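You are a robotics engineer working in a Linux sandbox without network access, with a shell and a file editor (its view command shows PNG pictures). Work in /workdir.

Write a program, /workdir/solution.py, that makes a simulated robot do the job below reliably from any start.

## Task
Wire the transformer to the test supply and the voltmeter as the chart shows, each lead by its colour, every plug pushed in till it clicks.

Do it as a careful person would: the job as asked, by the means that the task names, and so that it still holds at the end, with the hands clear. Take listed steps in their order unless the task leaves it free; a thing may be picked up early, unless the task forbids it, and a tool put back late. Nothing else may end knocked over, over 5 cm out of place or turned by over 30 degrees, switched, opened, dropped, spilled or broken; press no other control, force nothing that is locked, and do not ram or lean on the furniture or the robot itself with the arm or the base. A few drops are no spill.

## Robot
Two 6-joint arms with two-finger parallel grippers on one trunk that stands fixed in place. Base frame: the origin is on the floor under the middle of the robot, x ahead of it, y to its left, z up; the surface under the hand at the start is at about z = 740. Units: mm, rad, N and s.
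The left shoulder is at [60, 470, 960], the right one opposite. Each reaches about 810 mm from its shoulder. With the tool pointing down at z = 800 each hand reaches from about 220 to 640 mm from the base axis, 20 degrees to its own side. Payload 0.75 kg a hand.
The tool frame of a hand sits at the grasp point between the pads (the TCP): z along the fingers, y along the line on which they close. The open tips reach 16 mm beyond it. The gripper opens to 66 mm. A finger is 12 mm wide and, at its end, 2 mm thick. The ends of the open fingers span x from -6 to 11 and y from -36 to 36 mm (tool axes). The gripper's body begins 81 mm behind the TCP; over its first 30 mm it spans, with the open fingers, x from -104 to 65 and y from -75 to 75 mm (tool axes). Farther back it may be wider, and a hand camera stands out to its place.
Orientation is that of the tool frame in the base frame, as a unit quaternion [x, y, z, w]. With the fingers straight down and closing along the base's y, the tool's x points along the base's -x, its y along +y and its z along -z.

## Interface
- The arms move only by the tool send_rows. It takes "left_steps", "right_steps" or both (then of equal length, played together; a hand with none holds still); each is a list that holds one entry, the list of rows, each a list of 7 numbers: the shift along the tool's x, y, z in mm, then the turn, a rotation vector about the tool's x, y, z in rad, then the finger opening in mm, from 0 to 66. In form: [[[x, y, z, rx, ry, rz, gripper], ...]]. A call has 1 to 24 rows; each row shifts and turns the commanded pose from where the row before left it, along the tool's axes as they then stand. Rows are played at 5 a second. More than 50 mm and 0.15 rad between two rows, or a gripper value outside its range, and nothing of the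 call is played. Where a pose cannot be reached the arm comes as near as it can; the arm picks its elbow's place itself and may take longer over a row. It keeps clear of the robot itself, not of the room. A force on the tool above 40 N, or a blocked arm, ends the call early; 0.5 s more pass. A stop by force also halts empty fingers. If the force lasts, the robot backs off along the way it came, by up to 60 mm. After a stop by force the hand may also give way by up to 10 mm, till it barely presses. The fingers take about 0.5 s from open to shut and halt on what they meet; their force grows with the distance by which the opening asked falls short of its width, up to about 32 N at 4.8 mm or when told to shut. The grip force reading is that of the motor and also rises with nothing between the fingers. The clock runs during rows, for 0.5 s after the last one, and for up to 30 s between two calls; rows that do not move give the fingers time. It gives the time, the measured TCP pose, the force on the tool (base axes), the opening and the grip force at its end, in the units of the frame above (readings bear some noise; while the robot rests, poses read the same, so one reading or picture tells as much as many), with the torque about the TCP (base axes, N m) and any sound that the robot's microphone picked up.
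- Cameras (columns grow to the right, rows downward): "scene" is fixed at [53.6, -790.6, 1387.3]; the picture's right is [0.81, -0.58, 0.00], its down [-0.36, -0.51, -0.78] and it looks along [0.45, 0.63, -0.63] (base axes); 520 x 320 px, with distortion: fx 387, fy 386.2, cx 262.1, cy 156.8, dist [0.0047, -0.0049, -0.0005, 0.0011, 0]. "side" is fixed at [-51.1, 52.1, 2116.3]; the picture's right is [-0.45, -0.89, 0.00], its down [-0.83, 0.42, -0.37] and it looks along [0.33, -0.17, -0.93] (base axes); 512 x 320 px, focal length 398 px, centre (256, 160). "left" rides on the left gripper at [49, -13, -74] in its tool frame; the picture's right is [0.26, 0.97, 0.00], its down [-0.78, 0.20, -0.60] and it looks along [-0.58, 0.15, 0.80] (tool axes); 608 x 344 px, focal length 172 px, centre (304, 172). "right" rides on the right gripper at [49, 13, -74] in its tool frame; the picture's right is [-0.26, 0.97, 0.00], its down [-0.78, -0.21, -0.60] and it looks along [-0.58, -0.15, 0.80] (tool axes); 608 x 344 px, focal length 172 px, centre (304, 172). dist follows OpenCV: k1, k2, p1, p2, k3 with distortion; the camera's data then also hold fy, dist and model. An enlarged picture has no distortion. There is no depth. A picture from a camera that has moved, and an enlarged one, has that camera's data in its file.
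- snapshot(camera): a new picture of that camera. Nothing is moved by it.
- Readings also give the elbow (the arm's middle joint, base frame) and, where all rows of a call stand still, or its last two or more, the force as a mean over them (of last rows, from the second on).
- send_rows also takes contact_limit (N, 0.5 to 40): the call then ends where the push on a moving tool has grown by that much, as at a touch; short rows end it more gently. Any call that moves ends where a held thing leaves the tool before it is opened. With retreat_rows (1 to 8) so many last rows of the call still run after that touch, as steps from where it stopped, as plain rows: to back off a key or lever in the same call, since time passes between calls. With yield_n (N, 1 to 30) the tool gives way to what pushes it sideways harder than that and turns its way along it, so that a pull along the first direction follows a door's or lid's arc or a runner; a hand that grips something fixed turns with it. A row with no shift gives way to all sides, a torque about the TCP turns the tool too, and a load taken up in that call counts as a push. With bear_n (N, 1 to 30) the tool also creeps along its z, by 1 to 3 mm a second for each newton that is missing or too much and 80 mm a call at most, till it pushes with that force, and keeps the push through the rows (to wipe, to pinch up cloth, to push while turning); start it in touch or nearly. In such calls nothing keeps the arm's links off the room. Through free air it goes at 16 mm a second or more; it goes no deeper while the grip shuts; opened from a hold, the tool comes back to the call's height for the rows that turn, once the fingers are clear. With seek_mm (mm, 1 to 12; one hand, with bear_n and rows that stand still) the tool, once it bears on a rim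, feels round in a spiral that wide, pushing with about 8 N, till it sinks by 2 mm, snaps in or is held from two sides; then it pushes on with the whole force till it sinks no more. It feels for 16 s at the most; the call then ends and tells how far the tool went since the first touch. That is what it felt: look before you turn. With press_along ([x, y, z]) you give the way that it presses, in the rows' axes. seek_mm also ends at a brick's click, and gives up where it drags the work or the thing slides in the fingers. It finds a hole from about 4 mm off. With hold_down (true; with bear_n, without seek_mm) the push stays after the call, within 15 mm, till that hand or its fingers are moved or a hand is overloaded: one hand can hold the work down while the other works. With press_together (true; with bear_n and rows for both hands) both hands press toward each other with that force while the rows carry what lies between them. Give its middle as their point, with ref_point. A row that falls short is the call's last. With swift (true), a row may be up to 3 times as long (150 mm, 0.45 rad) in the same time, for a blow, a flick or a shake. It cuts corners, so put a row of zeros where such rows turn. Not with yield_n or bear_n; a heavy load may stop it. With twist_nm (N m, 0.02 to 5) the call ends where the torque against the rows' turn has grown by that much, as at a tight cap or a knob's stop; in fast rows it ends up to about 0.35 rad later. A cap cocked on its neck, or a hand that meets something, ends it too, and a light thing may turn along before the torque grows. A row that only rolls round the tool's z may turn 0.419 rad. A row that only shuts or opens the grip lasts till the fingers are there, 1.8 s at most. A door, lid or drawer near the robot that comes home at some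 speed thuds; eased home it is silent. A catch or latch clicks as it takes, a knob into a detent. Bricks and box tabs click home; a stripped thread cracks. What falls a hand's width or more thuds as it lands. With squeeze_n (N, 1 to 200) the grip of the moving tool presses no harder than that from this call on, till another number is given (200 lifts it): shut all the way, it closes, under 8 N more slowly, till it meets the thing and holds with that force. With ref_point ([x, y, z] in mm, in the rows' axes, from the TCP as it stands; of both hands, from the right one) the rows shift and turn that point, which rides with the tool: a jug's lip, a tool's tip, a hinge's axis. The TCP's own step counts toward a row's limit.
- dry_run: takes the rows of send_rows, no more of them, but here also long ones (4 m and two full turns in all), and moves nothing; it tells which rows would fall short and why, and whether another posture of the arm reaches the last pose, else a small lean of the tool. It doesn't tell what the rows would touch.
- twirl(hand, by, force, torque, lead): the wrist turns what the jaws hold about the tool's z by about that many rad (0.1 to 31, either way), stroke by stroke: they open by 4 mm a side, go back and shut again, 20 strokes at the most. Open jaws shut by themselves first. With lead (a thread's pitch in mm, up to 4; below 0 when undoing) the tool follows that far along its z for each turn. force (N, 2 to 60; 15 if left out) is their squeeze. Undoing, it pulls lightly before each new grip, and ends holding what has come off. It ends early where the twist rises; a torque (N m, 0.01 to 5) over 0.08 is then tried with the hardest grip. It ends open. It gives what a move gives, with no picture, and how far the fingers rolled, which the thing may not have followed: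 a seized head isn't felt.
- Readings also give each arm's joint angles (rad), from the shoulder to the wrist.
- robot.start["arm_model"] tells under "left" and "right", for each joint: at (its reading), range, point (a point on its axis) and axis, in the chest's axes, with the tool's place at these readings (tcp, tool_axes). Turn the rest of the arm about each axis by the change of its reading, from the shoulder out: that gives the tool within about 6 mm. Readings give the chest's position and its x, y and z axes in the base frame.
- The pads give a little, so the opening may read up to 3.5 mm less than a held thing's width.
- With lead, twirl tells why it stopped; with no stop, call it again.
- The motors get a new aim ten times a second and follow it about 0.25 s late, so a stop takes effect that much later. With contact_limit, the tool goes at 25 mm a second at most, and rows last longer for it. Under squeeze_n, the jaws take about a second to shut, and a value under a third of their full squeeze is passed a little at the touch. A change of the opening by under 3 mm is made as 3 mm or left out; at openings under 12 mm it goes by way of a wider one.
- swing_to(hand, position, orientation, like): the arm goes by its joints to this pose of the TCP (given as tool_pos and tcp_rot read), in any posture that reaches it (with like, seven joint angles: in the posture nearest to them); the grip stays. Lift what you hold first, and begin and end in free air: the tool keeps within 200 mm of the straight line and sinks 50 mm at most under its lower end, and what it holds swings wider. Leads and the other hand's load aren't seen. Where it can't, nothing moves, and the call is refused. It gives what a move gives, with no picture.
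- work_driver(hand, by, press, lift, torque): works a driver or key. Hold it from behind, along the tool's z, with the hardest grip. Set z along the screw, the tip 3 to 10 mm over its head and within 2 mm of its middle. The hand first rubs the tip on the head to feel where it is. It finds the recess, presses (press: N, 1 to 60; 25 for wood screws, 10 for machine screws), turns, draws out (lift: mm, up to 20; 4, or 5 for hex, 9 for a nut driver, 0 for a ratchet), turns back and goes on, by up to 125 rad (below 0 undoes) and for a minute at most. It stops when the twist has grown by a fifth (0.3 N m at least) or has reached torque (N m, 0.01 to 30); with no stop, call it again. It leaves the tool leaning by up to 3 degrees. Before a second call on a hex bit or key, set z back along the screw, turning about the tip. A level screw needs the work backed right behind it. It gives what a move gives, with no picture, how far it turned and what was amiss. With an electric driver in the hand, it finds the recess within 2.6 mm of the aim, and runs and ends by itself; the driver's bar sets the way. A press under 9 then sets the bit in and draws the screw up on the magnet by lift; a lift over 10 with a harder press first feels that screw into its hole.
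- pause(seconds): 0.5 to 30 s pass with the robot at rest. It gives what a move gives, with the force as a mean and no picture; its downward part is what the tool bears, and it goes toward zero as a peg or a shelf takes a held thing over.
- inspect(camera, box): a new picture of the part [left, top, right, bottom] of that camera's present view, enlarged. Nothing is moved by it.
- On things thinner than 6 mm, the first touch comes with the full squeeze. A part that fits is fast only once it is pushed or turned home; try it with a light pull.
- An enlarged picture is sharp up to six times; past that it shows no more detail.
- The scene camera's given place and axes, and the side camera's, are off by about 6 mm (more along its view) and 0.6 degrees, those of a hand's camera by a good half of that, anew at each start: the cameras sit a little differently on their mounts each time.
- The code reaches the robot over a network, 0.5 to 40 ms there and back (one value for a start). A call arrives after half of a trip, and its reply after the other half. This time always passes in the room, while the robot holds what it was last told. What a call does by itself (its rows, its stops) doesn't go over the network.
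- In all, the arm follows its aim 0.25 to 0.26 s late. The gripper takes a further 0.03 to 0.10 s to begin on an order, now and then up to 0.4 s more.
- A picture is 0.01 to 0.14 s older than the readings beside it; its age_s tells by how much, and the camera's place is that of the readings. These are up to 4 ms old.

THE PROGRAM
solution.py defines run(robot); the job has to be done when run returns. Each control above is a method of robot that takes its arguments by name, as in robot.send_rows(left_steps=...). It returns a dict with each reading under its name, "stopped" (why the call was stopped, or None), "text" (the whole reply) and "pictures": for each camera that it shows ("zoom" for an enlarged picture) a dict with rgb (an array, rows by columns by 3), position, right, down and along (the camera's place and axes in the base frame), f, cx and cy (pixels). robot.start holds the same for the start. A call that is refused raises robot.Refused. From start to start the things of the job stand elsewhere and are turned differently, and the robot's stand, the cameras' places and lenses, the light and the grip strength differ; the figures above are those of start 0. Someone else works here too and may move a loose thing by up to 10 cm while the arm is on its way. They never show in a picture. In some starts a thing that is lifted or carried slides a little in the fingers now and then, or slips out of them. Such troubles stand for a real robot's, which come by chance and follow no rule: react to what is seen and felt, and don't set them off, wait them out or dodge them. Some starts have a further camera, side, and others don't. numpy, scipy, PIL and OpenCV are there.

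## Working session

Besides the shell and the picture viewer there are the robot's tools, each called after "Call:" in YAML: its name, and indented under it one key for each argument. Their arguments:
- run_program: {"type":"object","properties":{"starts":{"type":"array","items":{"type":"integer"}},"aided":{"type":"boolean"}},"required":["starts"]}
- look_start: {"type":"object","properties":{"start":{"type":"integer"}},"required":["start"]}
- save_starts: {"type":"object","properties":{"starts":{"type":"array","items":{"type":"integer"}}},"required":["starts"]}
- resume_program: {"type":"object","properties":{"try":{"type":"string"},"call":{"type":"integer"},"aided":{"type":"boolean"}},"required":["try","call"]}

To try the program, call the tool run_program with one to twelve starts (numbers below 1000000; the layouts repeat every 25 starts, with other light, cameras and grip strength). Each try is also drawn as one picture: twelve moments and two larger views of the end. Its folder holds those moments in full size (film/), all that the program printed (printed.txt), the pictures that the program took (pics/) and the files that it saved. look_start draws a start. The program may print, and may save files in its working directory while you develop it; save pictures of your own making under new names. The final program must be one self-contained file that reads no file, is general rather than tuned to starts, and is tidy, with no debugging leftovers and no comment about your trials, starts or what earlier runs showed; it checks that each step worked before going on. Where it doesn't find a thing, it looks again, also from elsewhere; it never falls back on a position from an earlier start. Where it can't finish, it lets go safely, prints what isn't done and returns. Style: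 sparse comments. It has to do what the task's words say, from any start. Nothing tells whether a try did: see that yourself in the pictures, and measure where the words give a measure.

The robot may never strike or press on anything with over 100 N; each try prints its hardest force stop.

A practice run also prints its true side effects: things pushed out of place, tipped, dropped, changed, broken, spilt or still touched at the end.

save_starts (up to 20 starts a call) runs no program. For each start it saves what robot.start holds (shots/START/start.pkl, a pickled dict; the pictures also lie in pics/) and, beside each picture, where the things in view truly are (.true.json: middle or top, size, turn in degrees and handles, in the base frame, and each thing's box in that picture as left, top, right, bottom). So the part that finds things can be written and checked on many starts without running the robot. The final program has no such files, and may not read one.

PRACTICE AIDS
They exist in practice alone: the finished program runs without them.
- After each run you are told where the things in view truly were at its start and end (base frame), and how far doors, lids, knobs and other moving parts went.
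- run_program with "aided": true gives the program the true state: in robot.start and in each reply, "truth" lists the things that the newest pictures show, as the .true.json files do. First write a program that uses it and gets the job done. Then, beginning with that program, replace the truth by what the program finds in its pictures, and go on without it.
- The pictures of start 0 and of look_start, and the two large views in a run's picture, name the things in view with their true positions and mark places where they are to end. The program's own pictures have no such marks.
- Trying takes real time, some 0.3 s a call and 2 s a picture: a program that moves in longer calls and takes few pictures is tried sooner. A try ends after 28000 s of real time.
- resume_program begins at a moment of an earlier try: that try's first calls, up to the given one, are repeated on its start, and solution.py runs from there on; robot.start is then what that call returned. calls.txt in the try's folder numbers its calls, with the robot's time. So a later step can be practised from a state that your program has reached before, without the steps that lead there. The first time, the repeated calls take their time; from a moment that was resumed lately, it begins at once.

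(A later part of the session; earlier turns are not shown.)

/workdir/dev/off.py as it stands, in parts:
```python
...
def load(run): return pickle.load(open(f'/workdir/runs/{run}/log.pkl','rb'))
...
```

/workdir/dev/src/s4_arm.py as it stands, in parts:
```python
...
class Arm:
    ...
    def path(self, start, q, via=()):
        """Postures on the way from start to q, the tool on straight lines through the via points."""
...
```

```bash
cd /workdir/dev; python - <<'E'
import os,pickle,collections,re
for run in sorted(os.listdir('../runs'))[-24:]:
    f=f'../runs/{run}/log.pkl'
    if not os.path.exists(f): print(run,'-');continue
    L=pickle.load(open(f,'rb'))
    c=collections.Counter(str(r.get('heard')) for n,k,r in L if r and r.get('heard'))
    print(run,dict(c))
E
df -h /workdir | tail -1
```

```text
029_start45 {'snap': 10}
029_start50 {'snap': 10}
029_start51 {'snap': 10}
029_start61 {'snap': 10}
029_start66 {'snap': 10}
030_start30 {'snap': 10}
030_start34 {'snap': 10}
030_start37 {'snap': 10}
030_start42 {'snap': 10}
030_start48 {'snap': 10}
030_start53 {'snap': 10}
031_start10019 {'snap': 10}
031_start1002 {'snap': 10}
031_start11022 -
031_start12024 {'snap': 10}
031_start2004 -
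031_start3006 -
031_start4007 {'snap': 9}
031_start5008 {'snap': 10}
031_start6010 {'snap': 10}
031_start7014 {'snap': 10}
031_start8015 {'snap': 10}
031_start9018 {'snap': 10}
032_start4007 {'pop': 1, 'snap': 1}
/dev/vda        252G   19G   63G  24% /
```

Call:
run_program:
  starts: [106,207,311,413,515,619,710,817,920,123,224,322]

```text
start 106: the program ran to its end; ended at 673 s after 647 calls; force stops 0; side effects: none; picture: runs/033_start106/film.png
truly, at the start (base frame, mm): brown lead middle [304.0, 208.0, 743.0]; brown plug middle [416.0, 205.0, 746.0], turned -110.0 degrees; brown plug middle [391.0, 137.0, 746.0], turned -110.0 degrees; blue lead middle [360.0, 297.0, 743.0]; blue plug middle [460.0, 347.0, 746.0], turned -82.0 degrees; blue plug middle [470.0, 276.0, 746.0], turned -82.0 degrees; green lead middle [344.0, 31.0, 743.0]; green plug middle [453.0, 58.0, 746.0], turned -95.0 degrees; green plug middle [447.0, -13.0, 746.0], turned -95.0 degrees; black lead middle [245.0, -183.0, 743.0]; black plug middle [356.0, -167.0, 747.0], turned -103.0 degrees; black plug middle [341.0, -240.0, 746.0], turned -101.0 degrees; red lead middle [348.0, -139.0, 743.0]; red plug middle [429.0, -62.0, 746.0], turned -65.0 degrees; red plug middle [459.0, -128.0, 746.0], turned -65.0 degrees; rewound transformer middle [587.0, 50.0, 792.0], turned -90.0 degrees
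truly, at the end (base frame, mm): brown lead middle [420.0, 188.0, 764.0]; brown plug middle [507.0, 303.0, 788.0], turned -89.0 degrees; brown plug middle [506.0, 70.0, 788.0], turned -91.0 degrees; blue lead middle [417.0, 190.0, 776.0]; blue plug middle [507.0, 106.0, 788.0], turned -91.0 degrees; blue plug middle [507.0, 265.0, 788.0], turned -89.0 degrees; green lead middle [417.0, 186.0, 772.0]; green plug middle [506.0, 142.0, 788.0], turned -91.0 degrees; green plug middle [506.0, 227.0, 788.0], turned -89.0 degrees; black lead middle [421.0, -56.0, 783.0]; black plug middle [507.0, -135.0, 788.0], turned -91.0 degrees; black plug middle [507.0, 23.0, 788.0], turned -88.0 degrees; red lead middle [407.0, -109.0, 763.0]; red plug middle [507.0, -48.0, 788.0], turned -90.0 degrees; red plug middle [507.0, -175.0, 788.0], turned -90.0 degrees

start 207: the simulator could not run this start; take another

start 311: the program ran to its end; ended at 819 s after 710 calls; force stops 1, the hardest at 40 N; side effects: none; picture: runs/033_start311/film.png
truly, at the start (base frame, mm): brown lead middle [304.0, -19.0, 744.0]; brown plug middle [390.0, 63.0, 746.0], turned -64.0 degrees; brown plug middle [408.0, -7.0, 747.0], turned -62.0 degrees; blue lead middle [365.0, 197.0, 743.0]; blue plug middle [477.0, 185.0, 746.0], turned -115.0 degrees; blue plug middle [446.0, 120.0, 746.0], turned -115.0 degrees; green lead middle [329.0, -111.0, 744.0]; green plug middle [437.0, -81.0, 746.0], turned -94.0 degrees; green plug middle [434.0, -152.0, 746.0], turned -92.0 degrees; black lead middle [291.0, -446.0, 743.0]; black plug middle [372.0, -369.0, 746.0], turned -65.0 degrees; black plug middle [402.0, -434.0, 746.0], turned -65.0 degrees; red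 lead middle [338.0, -219.0, 743.0]; red plug middle [449.0, -202.0, 746.0], turned -100.0 degrees; red plug middle [437.0, -273.0, 746.0], turned -100.0 degrees; rewound transformer middle [587.0, -100.0, 792.0], turned -90.0 degrees
truly, at the end (base frame, mm): brown lead middle [418.0, 30.0, 781.0]; brown plug middle [507.0, 153.0, 788.0], turned -89.0 degrees; brown plug middle [506.0, -80.0, 788.0], turned -90.0 degrees; blue lead middle [415.0, 49.0, 783.0]; blue plug middle [506.0, 115.0, 788.0], turned -89.0 degrees; blue plug middle [506.0, -44.0, 788.0], turned -91.0 degrees; green lead middle [418.0, -3.0, 781.0]; green plug middle [507.0, 77.0, 788.0], turned -90.0 degrees; green plug middle [507.0, -8.0, 788.0], turned -89.0 degrees; black lead middle [419.0, -209.0, 782.0]; black plug middle [506.0, -285.0, 788.0], turned -91.0 degrees; black plug middle [507.0, -126.0, 788.0], turned -90.0 degrees; red lead middle [406.0, -260.0, 765.0]; red plug middle [507.0, -198.0, 788.0], turned -90.0 degrees; red plug middle [506.0, -325.0, 788.0], turned -91.0 degrees

start 413: the program ran to its end; ended at 707 s after 666 calls; force stops 0; side effects: none; picture: runs/033_start413/film.png
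truly, at the start (base frame, mm): brown lead middle [350.0, 30.0, 743.0]; brown plug middle [444.0, 91.0, 746.0], turned -76.0 degrees; brown plug middle [461.0, 21.0, 746.0], turned -76.0 degrees; blue lead middle [353.0, 159.0, 743.0]; blue plug middle [443.0, 227.0, 746.0], turned -72.0 degrees; blue plug middle [465.0, 158.0, 746.0], turned -72.0 degrees; green lead middle [326.0, -130.0, 743.0]; green plug middle [423.0, -74.0, 746.0], turned -79.0 degrees; green plug middle [437.0, -145.0, 746.0], turned -79.0 degrees; black lead middle [392.0, -495.0, 743.0]; black plug middle [466.0, -410.0, 746.0], turned -60.0 degrees; black plug middle [502.0, -472.0, 746.0], turned -60.0 degrees; red lead middle [319.0, -250.0, 743.0]; red plug middle [428.0, -222.0, 746.0], turned -94.0 degrees; red plug middle [422.0, -294.0, 746.0], turned -94.0 degrees; rewound transformer middle [587.0, -100.0, 792.0], turned -90.0 degrees
truly, at the end (base frame, mm): brown lead middle [424.0, 31.0, 762.0]; brown plug middle [507.0, 153.0, 788.0], turned -90.0 degrees; brown plug middle [508.0, -82.0, 788.0], turned -90.0 degrees; blue lead middle [423.0, 38.0, 778.0]; blue plug middle [507.0, -46.0, 788.0], turned -90.0 degrees; blue plug middle [506.0, 115.0, 788.0], turned -89.0 degrees; green lead middle [420.0, 48.0, 765.0]; green plug middle [506.0, -10.0, 788.0], turned -89.0 degrees; green plug middle [507.0, 77.0, 788.0], turned -89.0 degrees; black lead middle [419.0, -209.0, 784.0]; black plug middle [506.0, -285.0, 788.0], turned -91.0 degrees; black plug middle [509.0, -129.0, 788.0], turned -88.0 degrees; red lead middle [407.0, -262.0, 764.0]; red plug middle [510.0, -200.0, 788.0], turned -89.0 degrees; red plug middle [507.0, -325.0, 788.0], turned -90.0 degrees

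start 515: the program ran to its end; ended at 665 s after 629 calls; force stops 0; side effects: none; picture: runs/033_start515/film.png
truly, at the start (base frame, mm): brown lead middle [359.0, 184.0, 743.0]; brown plug middle [464.0, 225.0, 746.0], turned -87.0 degrees; brown plug middle [467.0, 153.0, 746.0], turned -87.0 degrees; blue lead middle [348.0, 349.0, 743.0]; blue plug middle [456.0, 380.0, 746.0], turned -93.0 degrees; blue plug middle [452.0, 308.0, 746.0], turned -93.0 degrees; green lead middle [361.0, -9.0, 743.0]; green plug middle [428.0, 81.0, 746.0], turned -56.0 degrees; green plug middle [469.0, 22.0, 746.0], turned -56.0 degrees; black lead middle [248.0, -182.0, 743.0]; black plug middle [331.0, -106.0, 746.0], turned -67.0 degrees; black plug middle [360.0, -172.0, 746.0], turned -66.0 degrees; red lead middle [352.0, -78.0, 744.0]; red plug middle [463.0, -46.0, 746.0], turned -98.0 degrees; red plug middle [452.0, -117.0, 746.0], turned -98.0 degrees; rewound transformer middle [587.0, 50.0, 792.0], turned -90.0 degrees
truly, at the end (base frame, mm): brown lead middle [422.0, 186.0, 762.0]; brown plug middle [507.0, 303.0, 788.0], turned -89.0 degrees; brown plug middle [507.0, 70.0, 788.0], turned -91.0 degrees; blue lead middle [418.0, 188.0, 780.0]; blue plug middle [506.0, 106.0, 788.0], turned -91.0 degrees; blue plug middle [507.0, 265.0, 788.0], turned -89.0 degrees; green lead middle [416.0, 190.0, 767.0]; green plug middle [507.0, 142.0, 788.0], turned -91.0 degrees; green plug middle [506.0, 227.0, 788.0], turned -90.0 degrees; black lead middle [421.0, -62.0, 786.0]; black plug middle [507.0, -135.0, 788.0], turned -91.0 degrees; black plug middle [507.0, 24.0, 788.0], turned -89.0 degrees; red lead middle [406.0,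 -118.0, 764.0]; red plug middle [506.0, -48.0, 788.0], turned -90.0 degrees; red plug middle [507.0, -175.0, 788.0], turned -90.0 degrees

start 619: the program ran to its end; ended at 962 s after 793 calls; force stops 2, the hardest at 40 N; side effects: none; picture: runs/033_start619/film.png
truly, at the start (base frame, mm): brown lead middle [292.0, 80.0, 743.0]; brown plug middle [392.0, 131.0, 746.0], turned -82.0 degrees; brown plug middle [402.0, 60.0, 746.0], turned -82.0 degrees; blue lead middle [352.0, 212.0, 743.0]; blue plug middle [452.0, 263.0, 746.0], turned -82.0 degrees; blue plug middle [462.0, 191.0, 746.0], turned -82.0 degrees; green lead middle [353.0, -125.0, 743.0]; green plug middle [431.0, -44.0, 746.0], turned -63.0 degrees; green plug middle [463.0, -108.0, 746.0], turned -63.0 degrees; black lead middle [428.0, -408.0, 743.0]; black plug middle [532.0, -365.0, 746.0], turned -87.0 degrees; black plug middle [536.0, -437.0, 746.0], turned -87.0 degrees; red lead middle [262.0, -131.0, 744.0]; red plug middle [355.0, -60.0, 746.0], turned -70.0 degrees; red plug middle [374.0, -148.0, 747.0], turned -80.0 degrees; rewound transformer middle [587.0, -50.0, 792.0], turned -90.0 degrees
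truly, at the end (base frame, mm): brown lead middle [443.0, 89.0, 772.0]; brown plug middle [507.0, 203.0, 788.0], turned -90.0 degrees; brown plug middle [506.0, -30.0, 787.0], turned -91.0 degrees; blue lead middle [428.0, 85.0, 766.0]; blue plug middle [507.0, 6.0, 787.0], turned -91.0 degrees; blue plug middle [506.0, 165.0, 788.0], turned -89.0 degrees; green lead middle [470.0, 23.0, 786.0]; green plug middle [507.0, 41.0, 788.0], turned -88.0 degrees; green plug middle [506.0, 126.0, 788.0], turned 93.0 degrees; black lead middle [423.0, -151.0, 776.0]; black plug middle [507.0, -235.0, 788.0], turned -91.0 degrees; black plug middle [507.0, -76.0, 788.0], turned -90.0 degrees; red lead middle [470.0, -143.0, 785.0]; red plug middle [506.0, -274.0, 788.0], turned -92.0 degrees; red plug middle [507.0, -148.0, 788.0], turned -91.0 degrees

start 710: the simulator could not run this start; take another

start 817: the program ran to its end; ended at 749 s after 705 calls; force stops 0; side effects: none; picture: runs/033_start817/film.png
truly, at the start (base frame, mm): brown lead middle [346.0, 212.0, 743.0]; brown plug middle [458.0, 225.0, 746.0], turned -102.0 degrees; brown plug middle [442.0, 154.0, 746.0], turned -102.0 degrees; blue lead middle [288.0, 305.0, 743.0]; blue plug middle [388.0, 356.0, 746.0], turned -82.0 degrees; blue plug middle [398.0, 285.0, 746.0], turned -82.0 degrees; green lead middle [319.0, 1.0, 743.0]; green plug middle [417.0, 56.0, 746.0], turned -79.0 degrees; green plug middle [430.0, -14.0, 746.0], turned -79.0 degrees; black lead middle [360.0, -306.0, 743.0]; black plug middle [459.0, -253.0, 746.0], turned -81.0 degrees; black plug middle [470.0, -325.0, 746.0], turned -81.0 degrees; red lead middle [339.0, -148.0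, 743.0]; red plug middle [418.0, -68.0, 746.0], turned -63.0 degrees; red plug middle [450.0, -132.0, 746.0], turned -63.0 degrees; rewound transformer middle [587.0, 50.0, 792.0], turned -90.0 degrees
truly, at the end (base frame, mm): brown lead middle [421.0, 185.0, 763.0]; brown plug middle [506.0, 303.0, 788.0], turned -89.0 degrees; brown plug middle [507.0, 70.0, 788.0], turned -91.0 degrees; blue lead middle [428.0, 189.0, 770.0]; blue plug middle [507.0, 106.0, 788.0], turned -91.0 degrees; blue plug middle [507.0, 265.0, 788.0], turned -89.0 degrees; green lead middle [414.0, 184.0, 774.0]; green plug middle [507.0, 142.0, 788.0], turned -91.0 degrees; green plug middle [507.0, 227.0, 788.0], turned -89.0 degrees; black lead middle [422.0, -59.0, 781.0]; black plug middle [506.0, -135.0, 788.0], turned -91.0 degrees; black plug middle [507.0, 23.0, 788.0], turned -88.0 degrees; red lead middle [406.0, -108.0, 765.0]; red plug middle [506.0, -48.0, 788.0], turned -90.0 degrees; red plug middle [506.0, -175.0, 788.0], turned -90.0 degrees

start 920: the program ran to its end; ended at 797 s after 735 calls; force stops 1, the hardest at 40 N; side effects: none; picture: runs/033_start920/film.png
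truly, at the start (base frame, mm): brown lead middle [334.0, 13.0, 743.0]; brown plug middle [440.0, 51.0, 746.0], turned -89.0 degrees; brown plug middle [441.0, -21.0, 746.0], turned -89.0 degrees; blue lead middle [315.0, 113.0, 743.0]; blue plug middle [407.0, 177.0, 746.0], turned -74.0 degrees; blue plug middle [427.0, 108.0, 746.0], turned -74.0 degrees; green lead middle [348.0, -91.0, 743.0]; green plug middle [460.0, -92.0, 746.0], turned -110.0 degrees; green plug middle [436.0, -160.0, 746.0], turned -110.0 degrees; black lead middle [259.0, -326.0, 744.0]; black plug middle [376.0, -311.0, 747.0], turned -100.0 degrees; black plug middle [348.0, -392.0, 746.0], turned -108.0 degrees; red lead middle [356.0, -288.0, 743.0]; red plug middle [468.0, -275.0, 746.0], turned -102.0 degrees; red plug middle [452.0, -346.0, 746.0], turned -100.0 degrees; rewound transformer middle [587.0, -100.0, 792.0], turned -90.0 degrees
truly, at the end (base frame, mm): brown lead middle [422.0, 46.0, 766.0]; brown plug middle [506.0, 153.0, 788.0], turned -90.0 degrees; brown plug middle [507.0, -80.0, 788.0], turned -91.0 degrees; blue lead middle [428.0, 38.0, 770.0]; blue plug middle [506.0, -44.0, 788.0], turned -91.0 degrees; blue plug middle [507.0, 115.0, 788.0], turned -89.0 degrees; green lead middle [417.0, 49.0, 769.0]; green plug middle [506.0, -8.0, 788.0], turned -90.0 degrees; green plug middle [506.0, 76.0, 788.0], turned -88.0 degrees; black lead middle [432.0, -197.0, 768.0]; black plug middle [507.0, -285.0, 788.0], turned -91.0 degrees; black plug middle [506.0, -126.0, 788.0], turned -89.0 degrees; red lead middle [406.0, -260.0, 766.0]; red plug middle [507.0, -198.0, 789.0], turned -91.0 degrees; red plug middle [506.0, -325.0, 788.0], turned -90.0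 degrees

start 123: the program ran to its end; ended at 762 s after 683 calls; force stops 1, the hardest at 40 N; side effects: none; picture: runs/033_start123/film.png
truly, at the start (base frame, mm): brown lead middle [347.0, 71.0, 743.0]; brown plug middle [445.0, 125.0, 746.0], turned -80.0 degrees; brown plug middle [458.0, 54.0, 746.0], turned -80.0 degrees; blue lead middle [313.0, 176.0, 743.0]; blue plug middle [405.0, 240.0, 746.0], turned -74.0 degrees; blue plug middle [425.0, 170.0, 746.0], turned -74.0 degrees; green lead middle [316.0, -93.0, 743.0]; green plug middle [414.0, -39.0, 746.0], turned -80.0 degrees; green plug middle [427.0, -110.0, 746.0], turned -80.0 degrees; black lead middle [275.0, -373.0, 743.0]; black plug middle [366.0, -308.0, 746.0], turned -74.0 degrees; black plug middle [387.0, -377.0, 746.0], turned -74.0 degrees; red lead middle [323.0, -195.0, 743.0]; red plug middle [435.0, -182.0, 746.0], turned -102.0 degrees; red plug middle [420.0, -253.0, 746.0], turned -102.0 degrees; rewound transformer middle [587.0, -50.0, 792.0], turned -90.0 degrees
truly, at the end (base frame, mm): brown lead middle [422.0, 92.0, 765.0]; brown plug middle [506.0, 203.0, 788.0], turned -90.0 degrees; brown plug middle [507.0, -30.0, 788.0], turned -91.0 degrees; blue lead middle [428.0, 89.0, 769.0]; blue plug middle [506.0, 6.0, 788.0], turned -91.0 degrees; blue plug middle [507.0, 165.0, 788.0], turned -89.0 degrees; green lead middle [414.0, 84.0, 774.0]; green plug middle [507.0, 42.0, 788.0], turned -91.0 degrees; green plug middle [506.0, 127.0, 788.0], turned -90.0 degrees; black lead middle [410.0, -168.0, 766.0]; black plug middle [506.0, -76.0, 788.0], turned -90.0 degrees; black plug middle [507.0, -235.0, 788.0], turned -90.0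 degrees; red lead middle [409.0, -193.0, 764.0]; red plug middle [506.0, -148.0, 788.0], turned -90.0 degrees; red plug middle [507.0, -275.0, 788.0], turned -91.0 degrees

start 224: the simulator could not run this start; take another

start 322: the simulator could not run this start; take another
```

```bash
cd /workdir/dev; ./t.sh 033_start106 033_start311 033_start413 033_start515 033_start619 033_start817 033_start920 033_start123; for r in 207 710 224 322; do ls ../runs/033_start$r | tr '\n' ' '; echo; tail -n 3 ../runs/033_start$r/calls.txt 2>/dev/null| cut -c1-200; done
```

```text
== 033_start106
black [-165. -291. 6.] -64 c0.0 -> secondary 0 (right, 30, 0) t 582.3 903
done: all ten plugs clicked home
time 672.6 661.5
 n 22 17 21 16 17 20 25 27 23 22 F 29 18 28 20 18 31 27 25 23 26
== 033_start311
blue [-75. 223. 7.] -24 c1.0 -> supply N (left, 25, 0) t 294.9 440
setback: the fingers do not get down to the blue plug
 at 451
blue [-54. 217. 7.] 29 c1.0 -> primary 0 (left, 30, -8) t 364.7 547
 relocate 16.5 left 30 -20 True -18 [-57.86 214.28 6.86] 29 -> [-100. 300. 6.47] 556
setback: the fingers shut to 5.9 mm, not on the blue lead
 at 568
blue [-43. 217. 10.] 178 c0.1 -> primary 0 None t 394.3 576
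 relocate 21.2 left 25 0 False -8 [-47.87 217.4 9.74] 178 -> [-100. 340. 6.47] 585
setback: the blue plug is not where it was
 at 588
blue [-42. 217. 8.] -1 c0.5 -> primary 0 (left, 30, 0) t 405.3 594
 relocate 12.0 left 15 0 True -174.3 [-175.79 269.17 5.65] -98 -> [-242.57 176.1 5.65] 603
 STOP 617 stopped in row 8 (left hand): the force on the tool passed its limit at 40 N
setback: the lead or the hand caught on something
 at 618
 SHORT 626 time: 449.4
left_tool_pos: [342.8, 105.6, 878.8]
left_tcp_rot: [0.789, -0.495, 0.339, 0.136]
left_force: [-4.9, 9.0, 4.3]
left_moment: [0.01, 0.34, -0.21]
left_finger_gap: 65.9
left_grasp_force: 0.1
left_joint angles: [0.899, 0.201, 0.0, 2.178, -2.03, -0.033, -1.323]
left_elbow: [134.0, 377.2, 1242.
 transformer at [-0.43 -0.22 0. ] 0.1
black [-149. -266. 6.] 25 c0.0 -> voltmeter COM (right, 30, 24) t 660.6 899
 go room 3 need 8 [ 0.67 0.32 2.18 -1.01 0.44 -1.6 ]
black [ -90. -317. 6.] -37 c0.0 -> secondary 0 (right, 30, 0) t 731.1 980
done: all ten plugs clicked home
time 819.5 811.0
 n 20 20 18 21 21 21 16 21 18 21 F 29 24 20 37 24 32 21 28 24 21
== 033_start413
green [-97. 28. 6.] 12 c0.2 -> transformer earth (right, 30, 0) t 165.5 273
 STOP 288 stopped in row 6 (right hand): the held thing left the tool; the commanded pose is now the measured one
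setback: the lead slipped out of the fingers
 at 289
 transformer at [ 0.13 -1.21 0. ] 0.5
red [ -93. -120. 8.] -5 c0.0 -> secondary 24 V (right, 30, 0) t 408.1 655
 push True @752 n32 last 33:15.1,-2.3,1.0,22 maxF 40 
 transformer at [ 1.68 -2.79 0. ] 1.0
black [ -25. -346. 7.] -30 c0.0 -> secondary 0 (right, 30, 0) t 619.6 937
done: all ten plugs clicked home
time 706.7 698.6
 n 21 22 18 25 17 25 32 18 21 20 F 22 26 22 33 25 34 40 20 26 22
== 033_start515
black [-110. -275. 5.] -38 c0.0 -> secondary 0 (right, 30, 0) t 576.6 869
 SHORT 944 time: 638.7
left_tool_pos: [384.9, 268.2, 882.1]
left_tcp_rot: [0.93, -0.113, 0.316, 0.149]
left_force: [11.8, -3.8, -4.0]
left_moment: [-0.38, -0.06, -0.14]
left_finger_gap: 65.5
left_grasp_force: 0.1
left_joint angles: [0.553, -0.01, 0.0, 2.443, -0.853, -0.007, -1.974]
left_elbow: [107.9, 440.0, 1
done: all ten plugs clicked home
time 664.6 652.5
 n 22 19 21 20 22 16 13 20 16 19 F 32 21 19 20 27 25 25 24 26 35
== 033_start619
red [-147. -95. 8.] 10 c0.2 -> secondary 24 V (right, 20, 0) t 54.0 79
 push True @164 n26 last 20:15.9,0.8,0.3,19 maxF 28 
 transformer at [ 0.29 -0.02 0. ] 0.0
green [-48. -81. 7.] 55 c0.1 -> transformer earth (right, 35, 0) t 408.0 627
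setback: the fingers shut to 5.8 mm, not on the green lead
 at 639
green [ -10. -154. 8.] 60 c0.4 -> transformer earth None t 431.8 649
 relocate 8.7 right 30 25 True -99.3 [ -47.32 -231.22 6.86] 49 -> [-130. 20. 6.47] 658
green [-156. -30. 7.] 2 c0.3 -> transformer earth None t 482.3 686
 relocate 4.6 right 15 0 True -18 [-160.69 -30.26 7.11] 2 -> [-100. -20. 6.47] 695
green [ -38. -158. 6.] -27 c0.1 -> supply earth None t 612.2 824
 relocate 6.3 right 30 0 True -8 [ -33.59 -159.99 6.33] -27 -> [-130. 60. 6.47] 833
green [-147. 52. 8.] 152 c0.0 -> supply earth None t 653.3 857
 relocate 7.3 left 10 0 False -18 [-142.98 49.38 7.58] 152 -> [-130. 240. 6.47] 867
 STOP 880 stopped in row 24 (left hand): the force on the tool passed its limit at 40 N
setback: the lead or the hand caught on something
 at 881
 transformer at [-0.92 0.35 0. ] 0.1
green [-161. 135. 7.] -123 c0.6 -> supply earth (left, 30, 8) t 859.3 1094
 STOP 1178 stopped in row 4 (left hand): the force on the tool passed its limit at 40 N
 transformer at [-0.68 0.41 0. ] 0.1
done: all ten plugs clicked home
time 961.9 953.9
 n 26 20 18 24 23 24 21 26 27 22 F 28 25 22 28 26 30 23 24 37 26
== 033_start817
blue [-123. 238. 8.] 9 c0.0 -> supply N (left, 25, 0) t 153.4 243
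 STOP 258 stopped in row 6 (left hand): the held thing left the tool; the commanded pose is now the measured one
setback: the lead slipped out of the fingers
 at 259
 transformer at [ 0.04 -0.47 0. ] 0.1
black [ -62. -301. 6.] 8 c0.0 -> voltmeter COM (right, 30, -8) t 544.0 833
 push False @937 n34 last 35:12.4,0.1,0.2,32 maxF 35 
setback: the plug did not click into voltmeter COM
 at 943
 transformer at [ 0.76 -0.82 0. ] -0.1
black [ -52. -356. 6.] -38 c0.0 -> secondary 0 (right, 30, 0) t 661.8 1000
done: all ten plugs clicked home
time 748.8 737.6
 n 13 19 24 20 22 21 23 20 34 15 19 F 27 23 23 22 28 27 29 22 35 26 29
== 033_start920
blue [-93. 211. 7.] 17 c0.6 -> supply N (left, 30, 0) t 178.9 298
 STOP 313 stopped in row 6 (left hand): the force on the tool passed its limit at 40 N
setback: the lead or the hand caught on something
 at 314
 transformer at [ 0.05 -1.19 0. ] -0.3
blue [-98. 298. 7.] 27 c0.0 -> primary 0 (left, 30, 0) t 274.1 436
 push True @577 n37 last 28:13.8,1.4,0.3,28 maxF 33 
green [-82. -52. 7.] -37 c0.0 -> supply earth (right, 30, 0) t 423.9 671
 SHORT 690 time: 455.2
left_tool_pos: [397.1, 262.0, 857.7]
left_tcp_rot: [0.948, -0.024, 0.276, 0.158]
left_force: [-9.2, 5.5, 4.5]
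left_moment: [0.23, 0.15, 0.03]
left_finger_gap: 65.7
left_grasp_force: 0.1
left_joint angles: [0.557, 0.101, 0.0, 2.372, -0.426, 0.021, -2.213]
left_elbow: [136.1, 422.9, 1251.9
red [ -53. -173. 8.] -13 c0.4 -> secondary 24 V (right, 30, 0) t 709.9 1035
done: all ten plugs clicked home
time 796.5 788.0
 n 20 28 29 37 17 22 21 18 21 22 F 19 29 32 33 22 28 24 19 24 22
== 033_start123
blue [-96. 224. 8.] 16 c0.4 -> supply N (left, 30, 0) t 164.9 260
 STOP 275 stopped in row 6 (left hand): the force on the tool passed its limit at 40 N
setback: the lead or the hand caught on something
 at 276
 transformer at [-0.3 -0.45 0. ] 0.1
black [ -71. -109. 6.] 13 c0.0 -> secondary 0 (right, 30, 0) t 675.0 963
done: all ten plugs clicked home
time 761.6 753.8
 n 20 21 35 25 27 27 19 20 21 25 F 23 27 32 28 32 34 19 19 22 33
pics printed.txt solution.py 
pics printed.txt solution.py 
pics printed.txt solution.py 
pics printed.txt solution.py 
```

View /workdir/runs/033_start619/film.png

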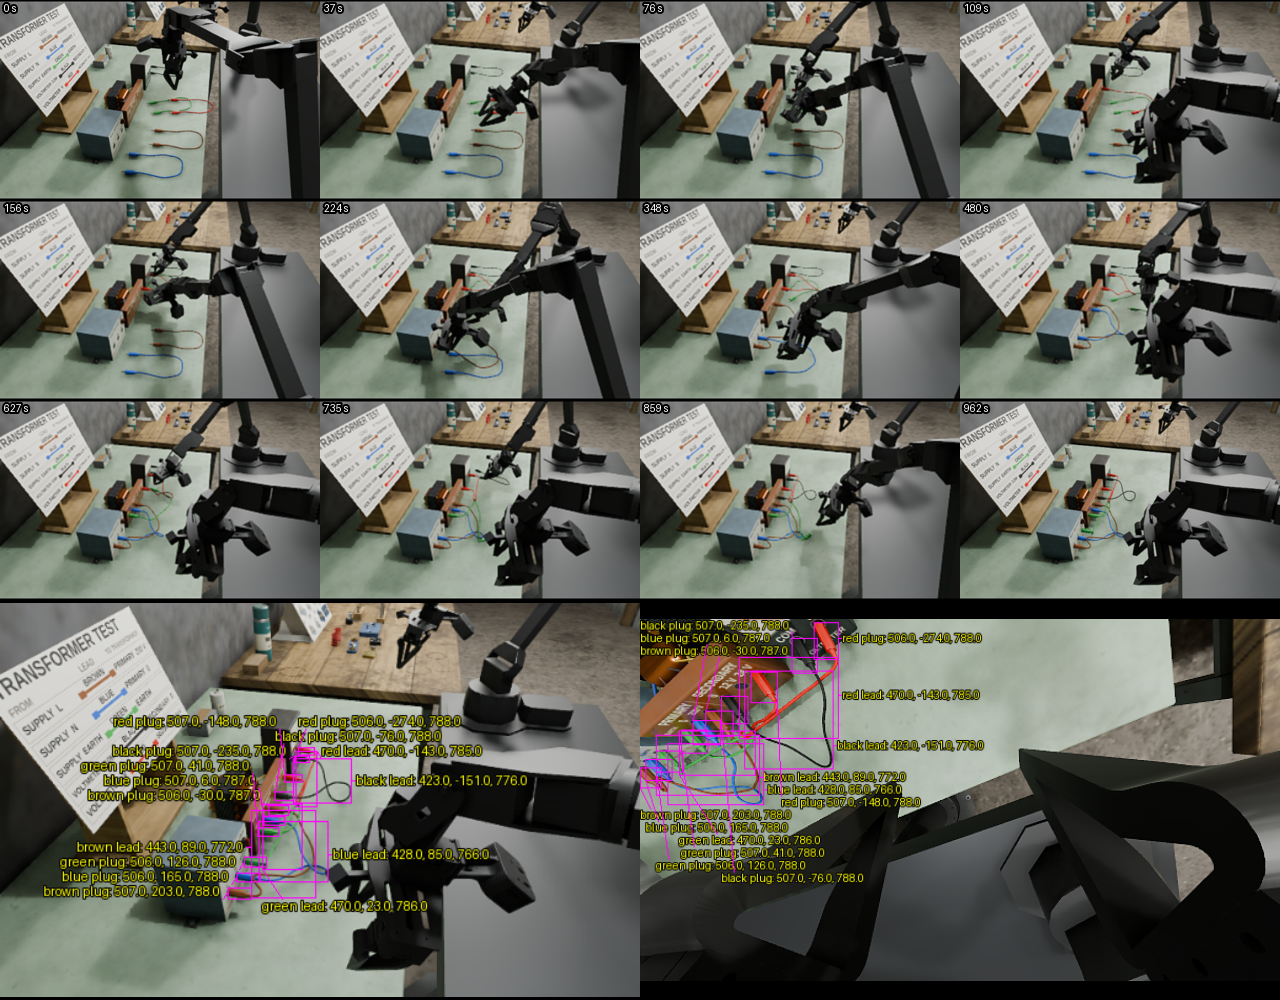

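```bash
cd /workdir/dev; cat d9.py; cat d3.py; for r in 207 710 224 322 106 619; do d=../runs/033_start$r; echo $r $(ls $d/pics | wc -l) $(ls -l --time-style=full-iso $d/pics | tail -n 1 | awk '{print $7,$9}') $(ls -l --time-style=full-iso $d/printed.txt | awk '{print $5,$7}') first $(ls -l --time-style=full-iso $d/pics | sed -n 2p | awk '{print $7,$9}'); done; free -g; nproc; ls -la ../runs/033_start619/log.pkl
```

```text
exec(open('off.py').read())
# usage: d9.py cols scale run:lo-hi ...
ims=[]
for a in sys.argv[3:]:
    run,rg=a.split(':');lo,hi=map(int,rg.split('-'));L=load(run)
    for i,(n,kw,r) in enumerate(L):
        if n in('inspect','snapshot') and lo<=i<=hi:
            im=list(r['pictures'].values())[0]['rgb'][::-1,::-1,::-1].copy()
            cv2.putText(im,f"{run[-2:]}:{i} {kw['camera']}",(5,20),0,.7,(0,0,255),2);ims.append(cv2.resize(im,(608,344)))
sc=float(sys.argv[2]);cv2.imwrite('../v/m.png',cv2.resize(grid(ims,int(sys.argv[1])),None,fx=sc,fy=sc,interpolation=cv2.INTER_AREA))
exec(open('off.py').read())
L=load(sys.argv[1]);lo,hi=int(sys.argv[2]),int(sys.argv[3])
last=None
for i,(n,kw,r) in enumerate(L):
    if r and r.get('truth'):
        t=[t for t in r['truth'] if 'transf' in t['name']]
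        if t:
            s=(np.round(t[0]['centre'],0).tolist(),round(t[0]['yaw']))
            if s!=last: print('T',i,s);last=s
    if lo<=i<=hi and n=='send_rows':
        h='left' if 'left_steps' in kw else 'right'
        print(i,h,len(kw[h+'_steps'][0]),r[h+'_tool_pos'],r[h+'_force'],r[h+'_finger_gap'],r.get('heard'),r['stopped'])
207 224 00:00:00.000000000 509_zoom.png 8866 08:08:32.316709168 first 00:00:00.000000000 000_left.json
710 210 00:00:00.000000000 487_zoom.png 8679 08:18:40.528734821 first 00:00:00.000000000 000_left.json
224 214 00:00:00.000000000 580_zoom.png 10792 08:08:48.876709866 first 00:00:00.000000000 000_left.json
322 234 00:00:00.000000000 528_right.png 10399 08:08:12.920708350 first 00:00:00.000000000 000_left.json
106 282 00:00:00.000000000 698_zoom.png 16824 08:25:46.056752769 first 00:00:00.000000000 000_left.json
619 332 00:00:00.000000000 849_zoom.png 18755 08:38:43.096785544 first 00:00:00.000000000 000_left.json
               total        used        free      shared  buff/cache   available
Mem:               3           0           3           0           0           3
Swap:              0           0           0
2
-rw-r--r-- 1 agent agent 295609776 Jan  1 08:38 ../runs/033_start619/log.pkl
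```

```bash
cd /workdir/dev; python d3.py 033_start920 298 318; python d3.py 033_start123 262 280; python d3.py 033_start817 248 262;  python d9.py 3 0.7 033_start920:298-322 033_start123:262-284 033_start817:245-266
```

```text
298 left 5 [377.6, 100.8, 812.1] [-6.3, 14.2, 1.8] 49.8 None None
301 left 3 [377.5, 100.4, 811.6] [-3.7, 8.5, 3.2] 0.0 None None
302 left 4 [389.6, 99.6, 789.9] [-3.9, 3.3, 4.5] 0.0 None None
303 left 4 [394.2, 106.6, 769.2] [-6.5, 9.0, 5.3] 0.0 None None
304 left 3 [393.9, 106.8, 769.1] [-2.6, 4.6, -1.2] 26.1 None None
305 left 1 [397.1, 103.9, 770.1] [-4.6, 5.1, 4.8] 26.1 None None
306 left 3 [401.3, 107.8, 760.4] [-8.4, 10.8, 6.0] 26.1 None None
307 left 1 [404.2, 106.8, 753.8] [-7.9, 9.6, 5.7] 26.1 None None
308 left 1 [404.5, 108.4, 752.0] [1.6, -6.4, 6.3] 25.8 None None
309 left 3 [404.6, 107.9, 752.0] [1.2, -4.4, 5.7] 11.7 None None
312 left 6 [374.0, 102.2, 807.2] [13.1, -11.4, -8.7] 11.7 None None
313 left 11 [391.2, 114.4, 855.3] [3.4, 5.3, -7.4] 11.7 None stopped in row 6 (left hand): the force on the tool passed its limit at 40 N (the readings are from after the stop); the commanded pose is now the measured one
314 left 4 [389.3, 108.9, 818.8] [-8.7, 12.4, 2.6] 11.7 None None
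315 left 7 [387.3, 116.1, 768.5] [-0.4, -1.3, 5.6] 11.7 None None
316 left 3 [390.8, 115.6, 756.0] [-7.6, 8.7, 6.6] 11.7 None None
317 left 1 [392.0, 115.4, 753.1] [1.1, -4.5, 4.0] 11.7 None None
318 left 1 [389.3, 115.1, 753.2] [0.6, 0.3, -3.2] 11.7 None None
263 left 3 [374.1, 154.7, 815.7] [-4.2, 8.1, 3.2] 0.0 None None
264 left 4 [389.5, 160.3, 791.1] [-5.8, 8.5, 5.4] 0.0 None None
265 left 3 [398.1, 162.0, 773.9] [-7.9, 10.4, 5.8] 0.0 None None
266 left 3 [398.2, 161.9, 773.8] [-1.8, 3.3, 0.5] 25.9 None None
267 left 1 [399.8, 162.1, 774.1] [-7.8, 11.2, 5.6] 25.9 None None
268 left 3 [404.4, 162.3, 765.4] [-9.0, 9.6, 5.9] 25.9 None None
269 left 1 [407.8, 163.9, 759.2] [-7.7, 9.4, 6.0] 25.9 None None
270 left 1 [409.3, 164.7, 757.4] [-8.5, 7.0, 6.4] 25.9 None None
271 left 3 [411.0, 163.2, 757.9] [-2.2, 3.9, 4.5] 11.8 None None
274 left 6 [380.7, 155.1, 815.2] [11.5, -11.0, -8.8] 11.8 None None
275 left 11 [394.1, 165.9, 858.9] [7.0, 2.5, -7.5] 11.8 None stopped in row 6 (left hand): the force on the tool passed its limit at 40 N (the readings are from after the stop); the commanded pose is now the measured one
276 left 4 [393.3, 159.4, 821.7] [-7.3, 11.9, 3.0] 11.8 None None
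277 left 6 [389.8, 164.1, 772.0] [-3.2, 2.4, 5.1] 11.8 None None
278 left 3 [394.8, 164.5, 762.1] [-7.4, 7.7, 5.5] 11.8 None None
279 left 1 [395.5, 164.5, 759.3] [-5.4, 5.3, 5.6] 11.8 None None
280 left 1 [392.5, 162.8, 759.1] [3.4, -2.5, -4.6] 11.8 None None
248 left 3 [372.1, 279.3, 774.5] [-8.9, 6.3, 6.5] 0.0 None None
249 left 3 [372.1, 279.4, 774.3] [-1.6, 2.6, -0.1] 26.0 None None
250 left 1 [372.1, 279.7, 773.9] [2.7, -5.2, 4.2] 26.0 None None
251 left 3 [375.9, 280.3, 764.3] [-8.5, 6.2, 7.4] 26.0 None None
252 left 1 [379.2, 281.1, 758.1] [-9.0, 4.7, 7.1] 26.0 None None
253 left 1 [380.6, 279.2, 756.1] [-7.2, 4.2, 7.0] 26.0 None None
254 left 3 [381.1, 278.9, 756.6] [-4.9, 5.9, 5.6] 11.9 None None
257 left 6 [353.3, 273.3, 821.4] [9.8, -7.0, -9.0] 11.9 None None
258 left 13 [380.1, 269.1, 891.1] [1.8, -3.4, 0.8] 0.0 thud stopped in row 6 (left hand): the held thing left the tool; the commanded pose is now the measured one
260 left 8 [348.8, 103.6, 948.7] [-7.0, 10.6, 2.3] 66.0 None None
```

View /workdir/v/m.png

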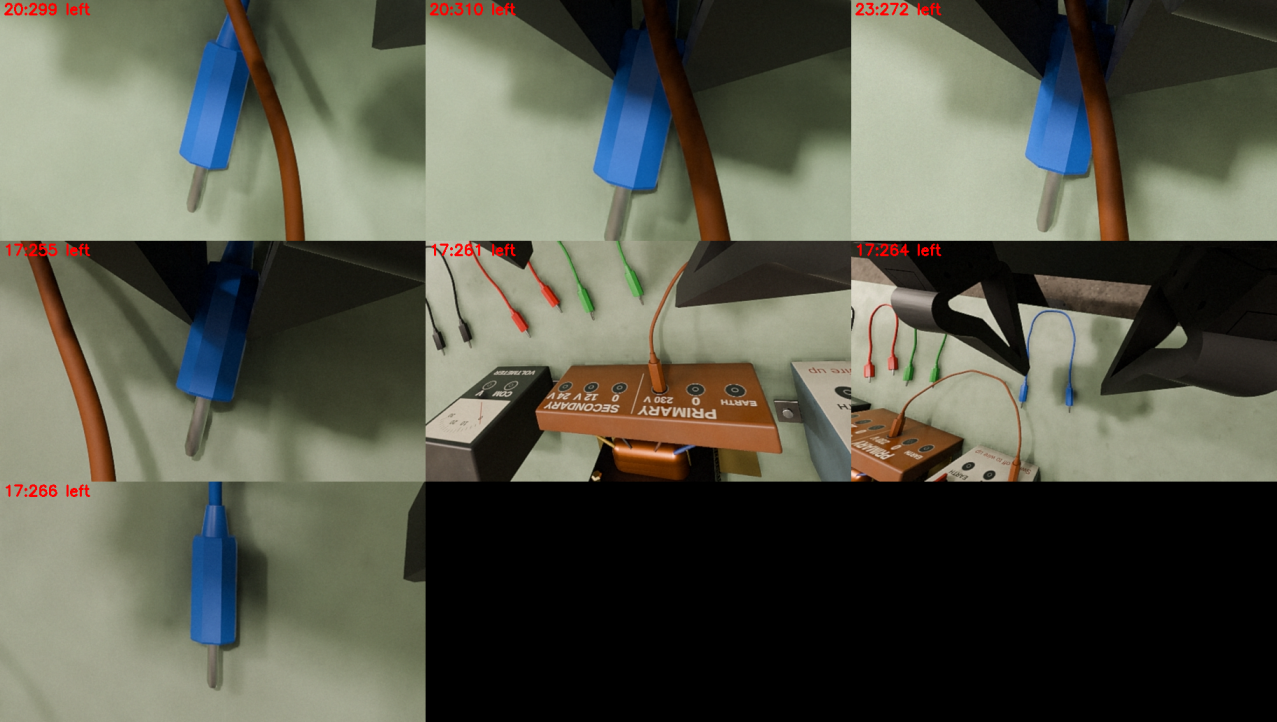

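```bash
cd /workdir/dev; for r in 207 710 224 322; do echo == $r; grep -v '^\s*$' ../runs/033_start$r/printed.txt | tail -n 4 | cut -c1-200; done; ./t.sh 033_start207 033_start710 033_start224 033_start322 | cut -c1-160
```

```text
== 207
  near [-2.4 -0.4  0. ] [-0.3  0.2]
  push True [-9.9  5.1 -2.5] 690 0:-3.3,0.3,-0.9,15 2:-2.6,0.3,0.0,17 2:-1.5,-1.4,0.7,12 2:-0.1,-0.8,1.4,15 2:1.5,-0.1,0.1,15 2:1.9,-0.4,-0.1,14 3:2.4,-0.4,-0.1,17 4:2.5,-0.4,0.1,13 6:2.4,-0.5,0.3,16 
  see red [-111.9 -156.6    7.4] 21 0.99 1.00 c0.1  700
red [-112. -157.    7.] 21 c0.1 -> secondary 24 V ('right', 30, -16) t 484.8 701
== 710
  near [-1.1  0.4  0.4] [-0.1  0. ]
  push True [-24.3  -4.3   5.3] 676 0:-0.3,0.0,-0.0,14 0:1.3,0.1,0.4,6 0:1.7,0.0,0.4,17 1:2.0,-0.1,-0.3,17 3:2.6,-0.1,0.3,10 4:3.2,0.2,0.2,20 4:3.6,0.2,0.3,14 5:4.8,-0.2,0.2,9 5:5.0,-0.1,0.1,19 7:5.5,
  see red [ -48.5 -244.     8.1] -14 0.99 0.69 c0.0  686
red [ -49. -244.    8.] -14 c0.0 -> voltmeter V ('right', 35, 0) t 441.7 687
== 224
  down 0 [0.7 0.5 0.5] [-9.4  5.5  5.4]
  held [33.  -0.7 29.9] ax 29.9 -1.2 0.81 0.82  854
  held [33.8 -0.7 28.6] ax 26.3 -1.1 0.82 1.00  858
  sight right True 155 161 [-1.3 -3.8  0.4]
== 322
  sight left True 149 149 [ 0.  -0.4 -0.3]
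  held [35.8  0.1 26.2] ax 24.5 0.7 0.58 0.92  686
  near [-2.9 -0.5  0.3] [0. 0.]
  push True [-21.8  -4.4   2.5] 736 0:-1.3,1.1,0.6,13 0:0.1,-0.1,0.9,12 0:1.1,0.3,0.0,11 0:2.0,0.5,0.1,12 0:2.8,0.2,0.6,14 1:3.5,0.3,0.3,21 1:3.5,0.3,0.3,15 3:4.4,-0.0,0.2,9 3:5.2,0.3,0.2,14 3:5.7,0.1
== 033_start207
green [-51. -54. 7.] -28 c0.0 -> supply earth None t 330.8 489
 relocate 5.5 right 30 0 True -18 [-55.31 -51.88 6.76] -28 -> [-100. 0. 6.47] 498
 n 19 15 21 15 20 21 22 F 25 27 24 24 29 23 21
== 033_start710
 n 22 19 21 18 19 20 23 F 29 28 24 22 22 31 26
== 033_start224
brown [-103. 193. 7.] 18 c0.0 -> supply L (left, 30, 0) t 53.9 90
 push False @190 n33 last 35:12.5,3.2,0.1,30 maxF 35 
setback: the plug did not click into supply L
 at 196
 transformer at [ 0.55 -1.43 0. ] 0.0
 push False @263 n25 last 35:14.8,1.9,0.0,32 maxF 32 
setback: the plug did not click into supply L
 at 267
 transformer at [-0.59 -1.58 0. ] -0.1
 push False @333 n25 last 35:15.1,1.7,0.3,33 maxF 34 
setback: the plug did not click into supply L
 at 337
 transformer at [-0.49 -2.29 0. ] -0.1
 push False @403 n25 last 36:14.4,2.0,0.4,26 maxF 31 
setback: the plug did not click into supply L
 at 407
 transformer at [-1.24 -3.54 0. ] -0.2
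 push False @473 n25 last 36:14.8,1.8,0.2,35 maxF 36 
setback: the plug did not click into supply L
 at 477
 transformer at [-1.17 -3.24 0. ] -0.2
 push False @543 n25 last 36:14.9,2.0,0.1,32 maxF 35 
setback: the plug did not click into supply L
 at 547
 transformer at [-1.01 -2.33 0. ] -0.2
 n 33 25 25 25 25 25 30 17 20 F 35 32 34 31 36 35 37 20 24
== 033_start322
blue [-38. 321. 9.] -35 c0.0 -> supply N (left, 30, -8) t 275.1 436
 SHORT 451 time: 294.5
left_tool_pos: [388.9, 357.9, 885.0]
left_tcp_rot: [0.919, -0.188, 0.343, 0.046]
left_force: [-10.7, 5.7, 1.3]
left_moment: [-0.19, 0.02, -0.35]
left_finger_gap: 11.9
left_grasp_force: 33.0
left_joint angles: [0.323, -0.122, 0.0, 2.557, -1.372, -0.009, -1.848]
left_elbow: [81.8, 463.0, 1
 another view
 n 27 20 19 14 25 22 23 F 28 18 26 20 25 23 26
```

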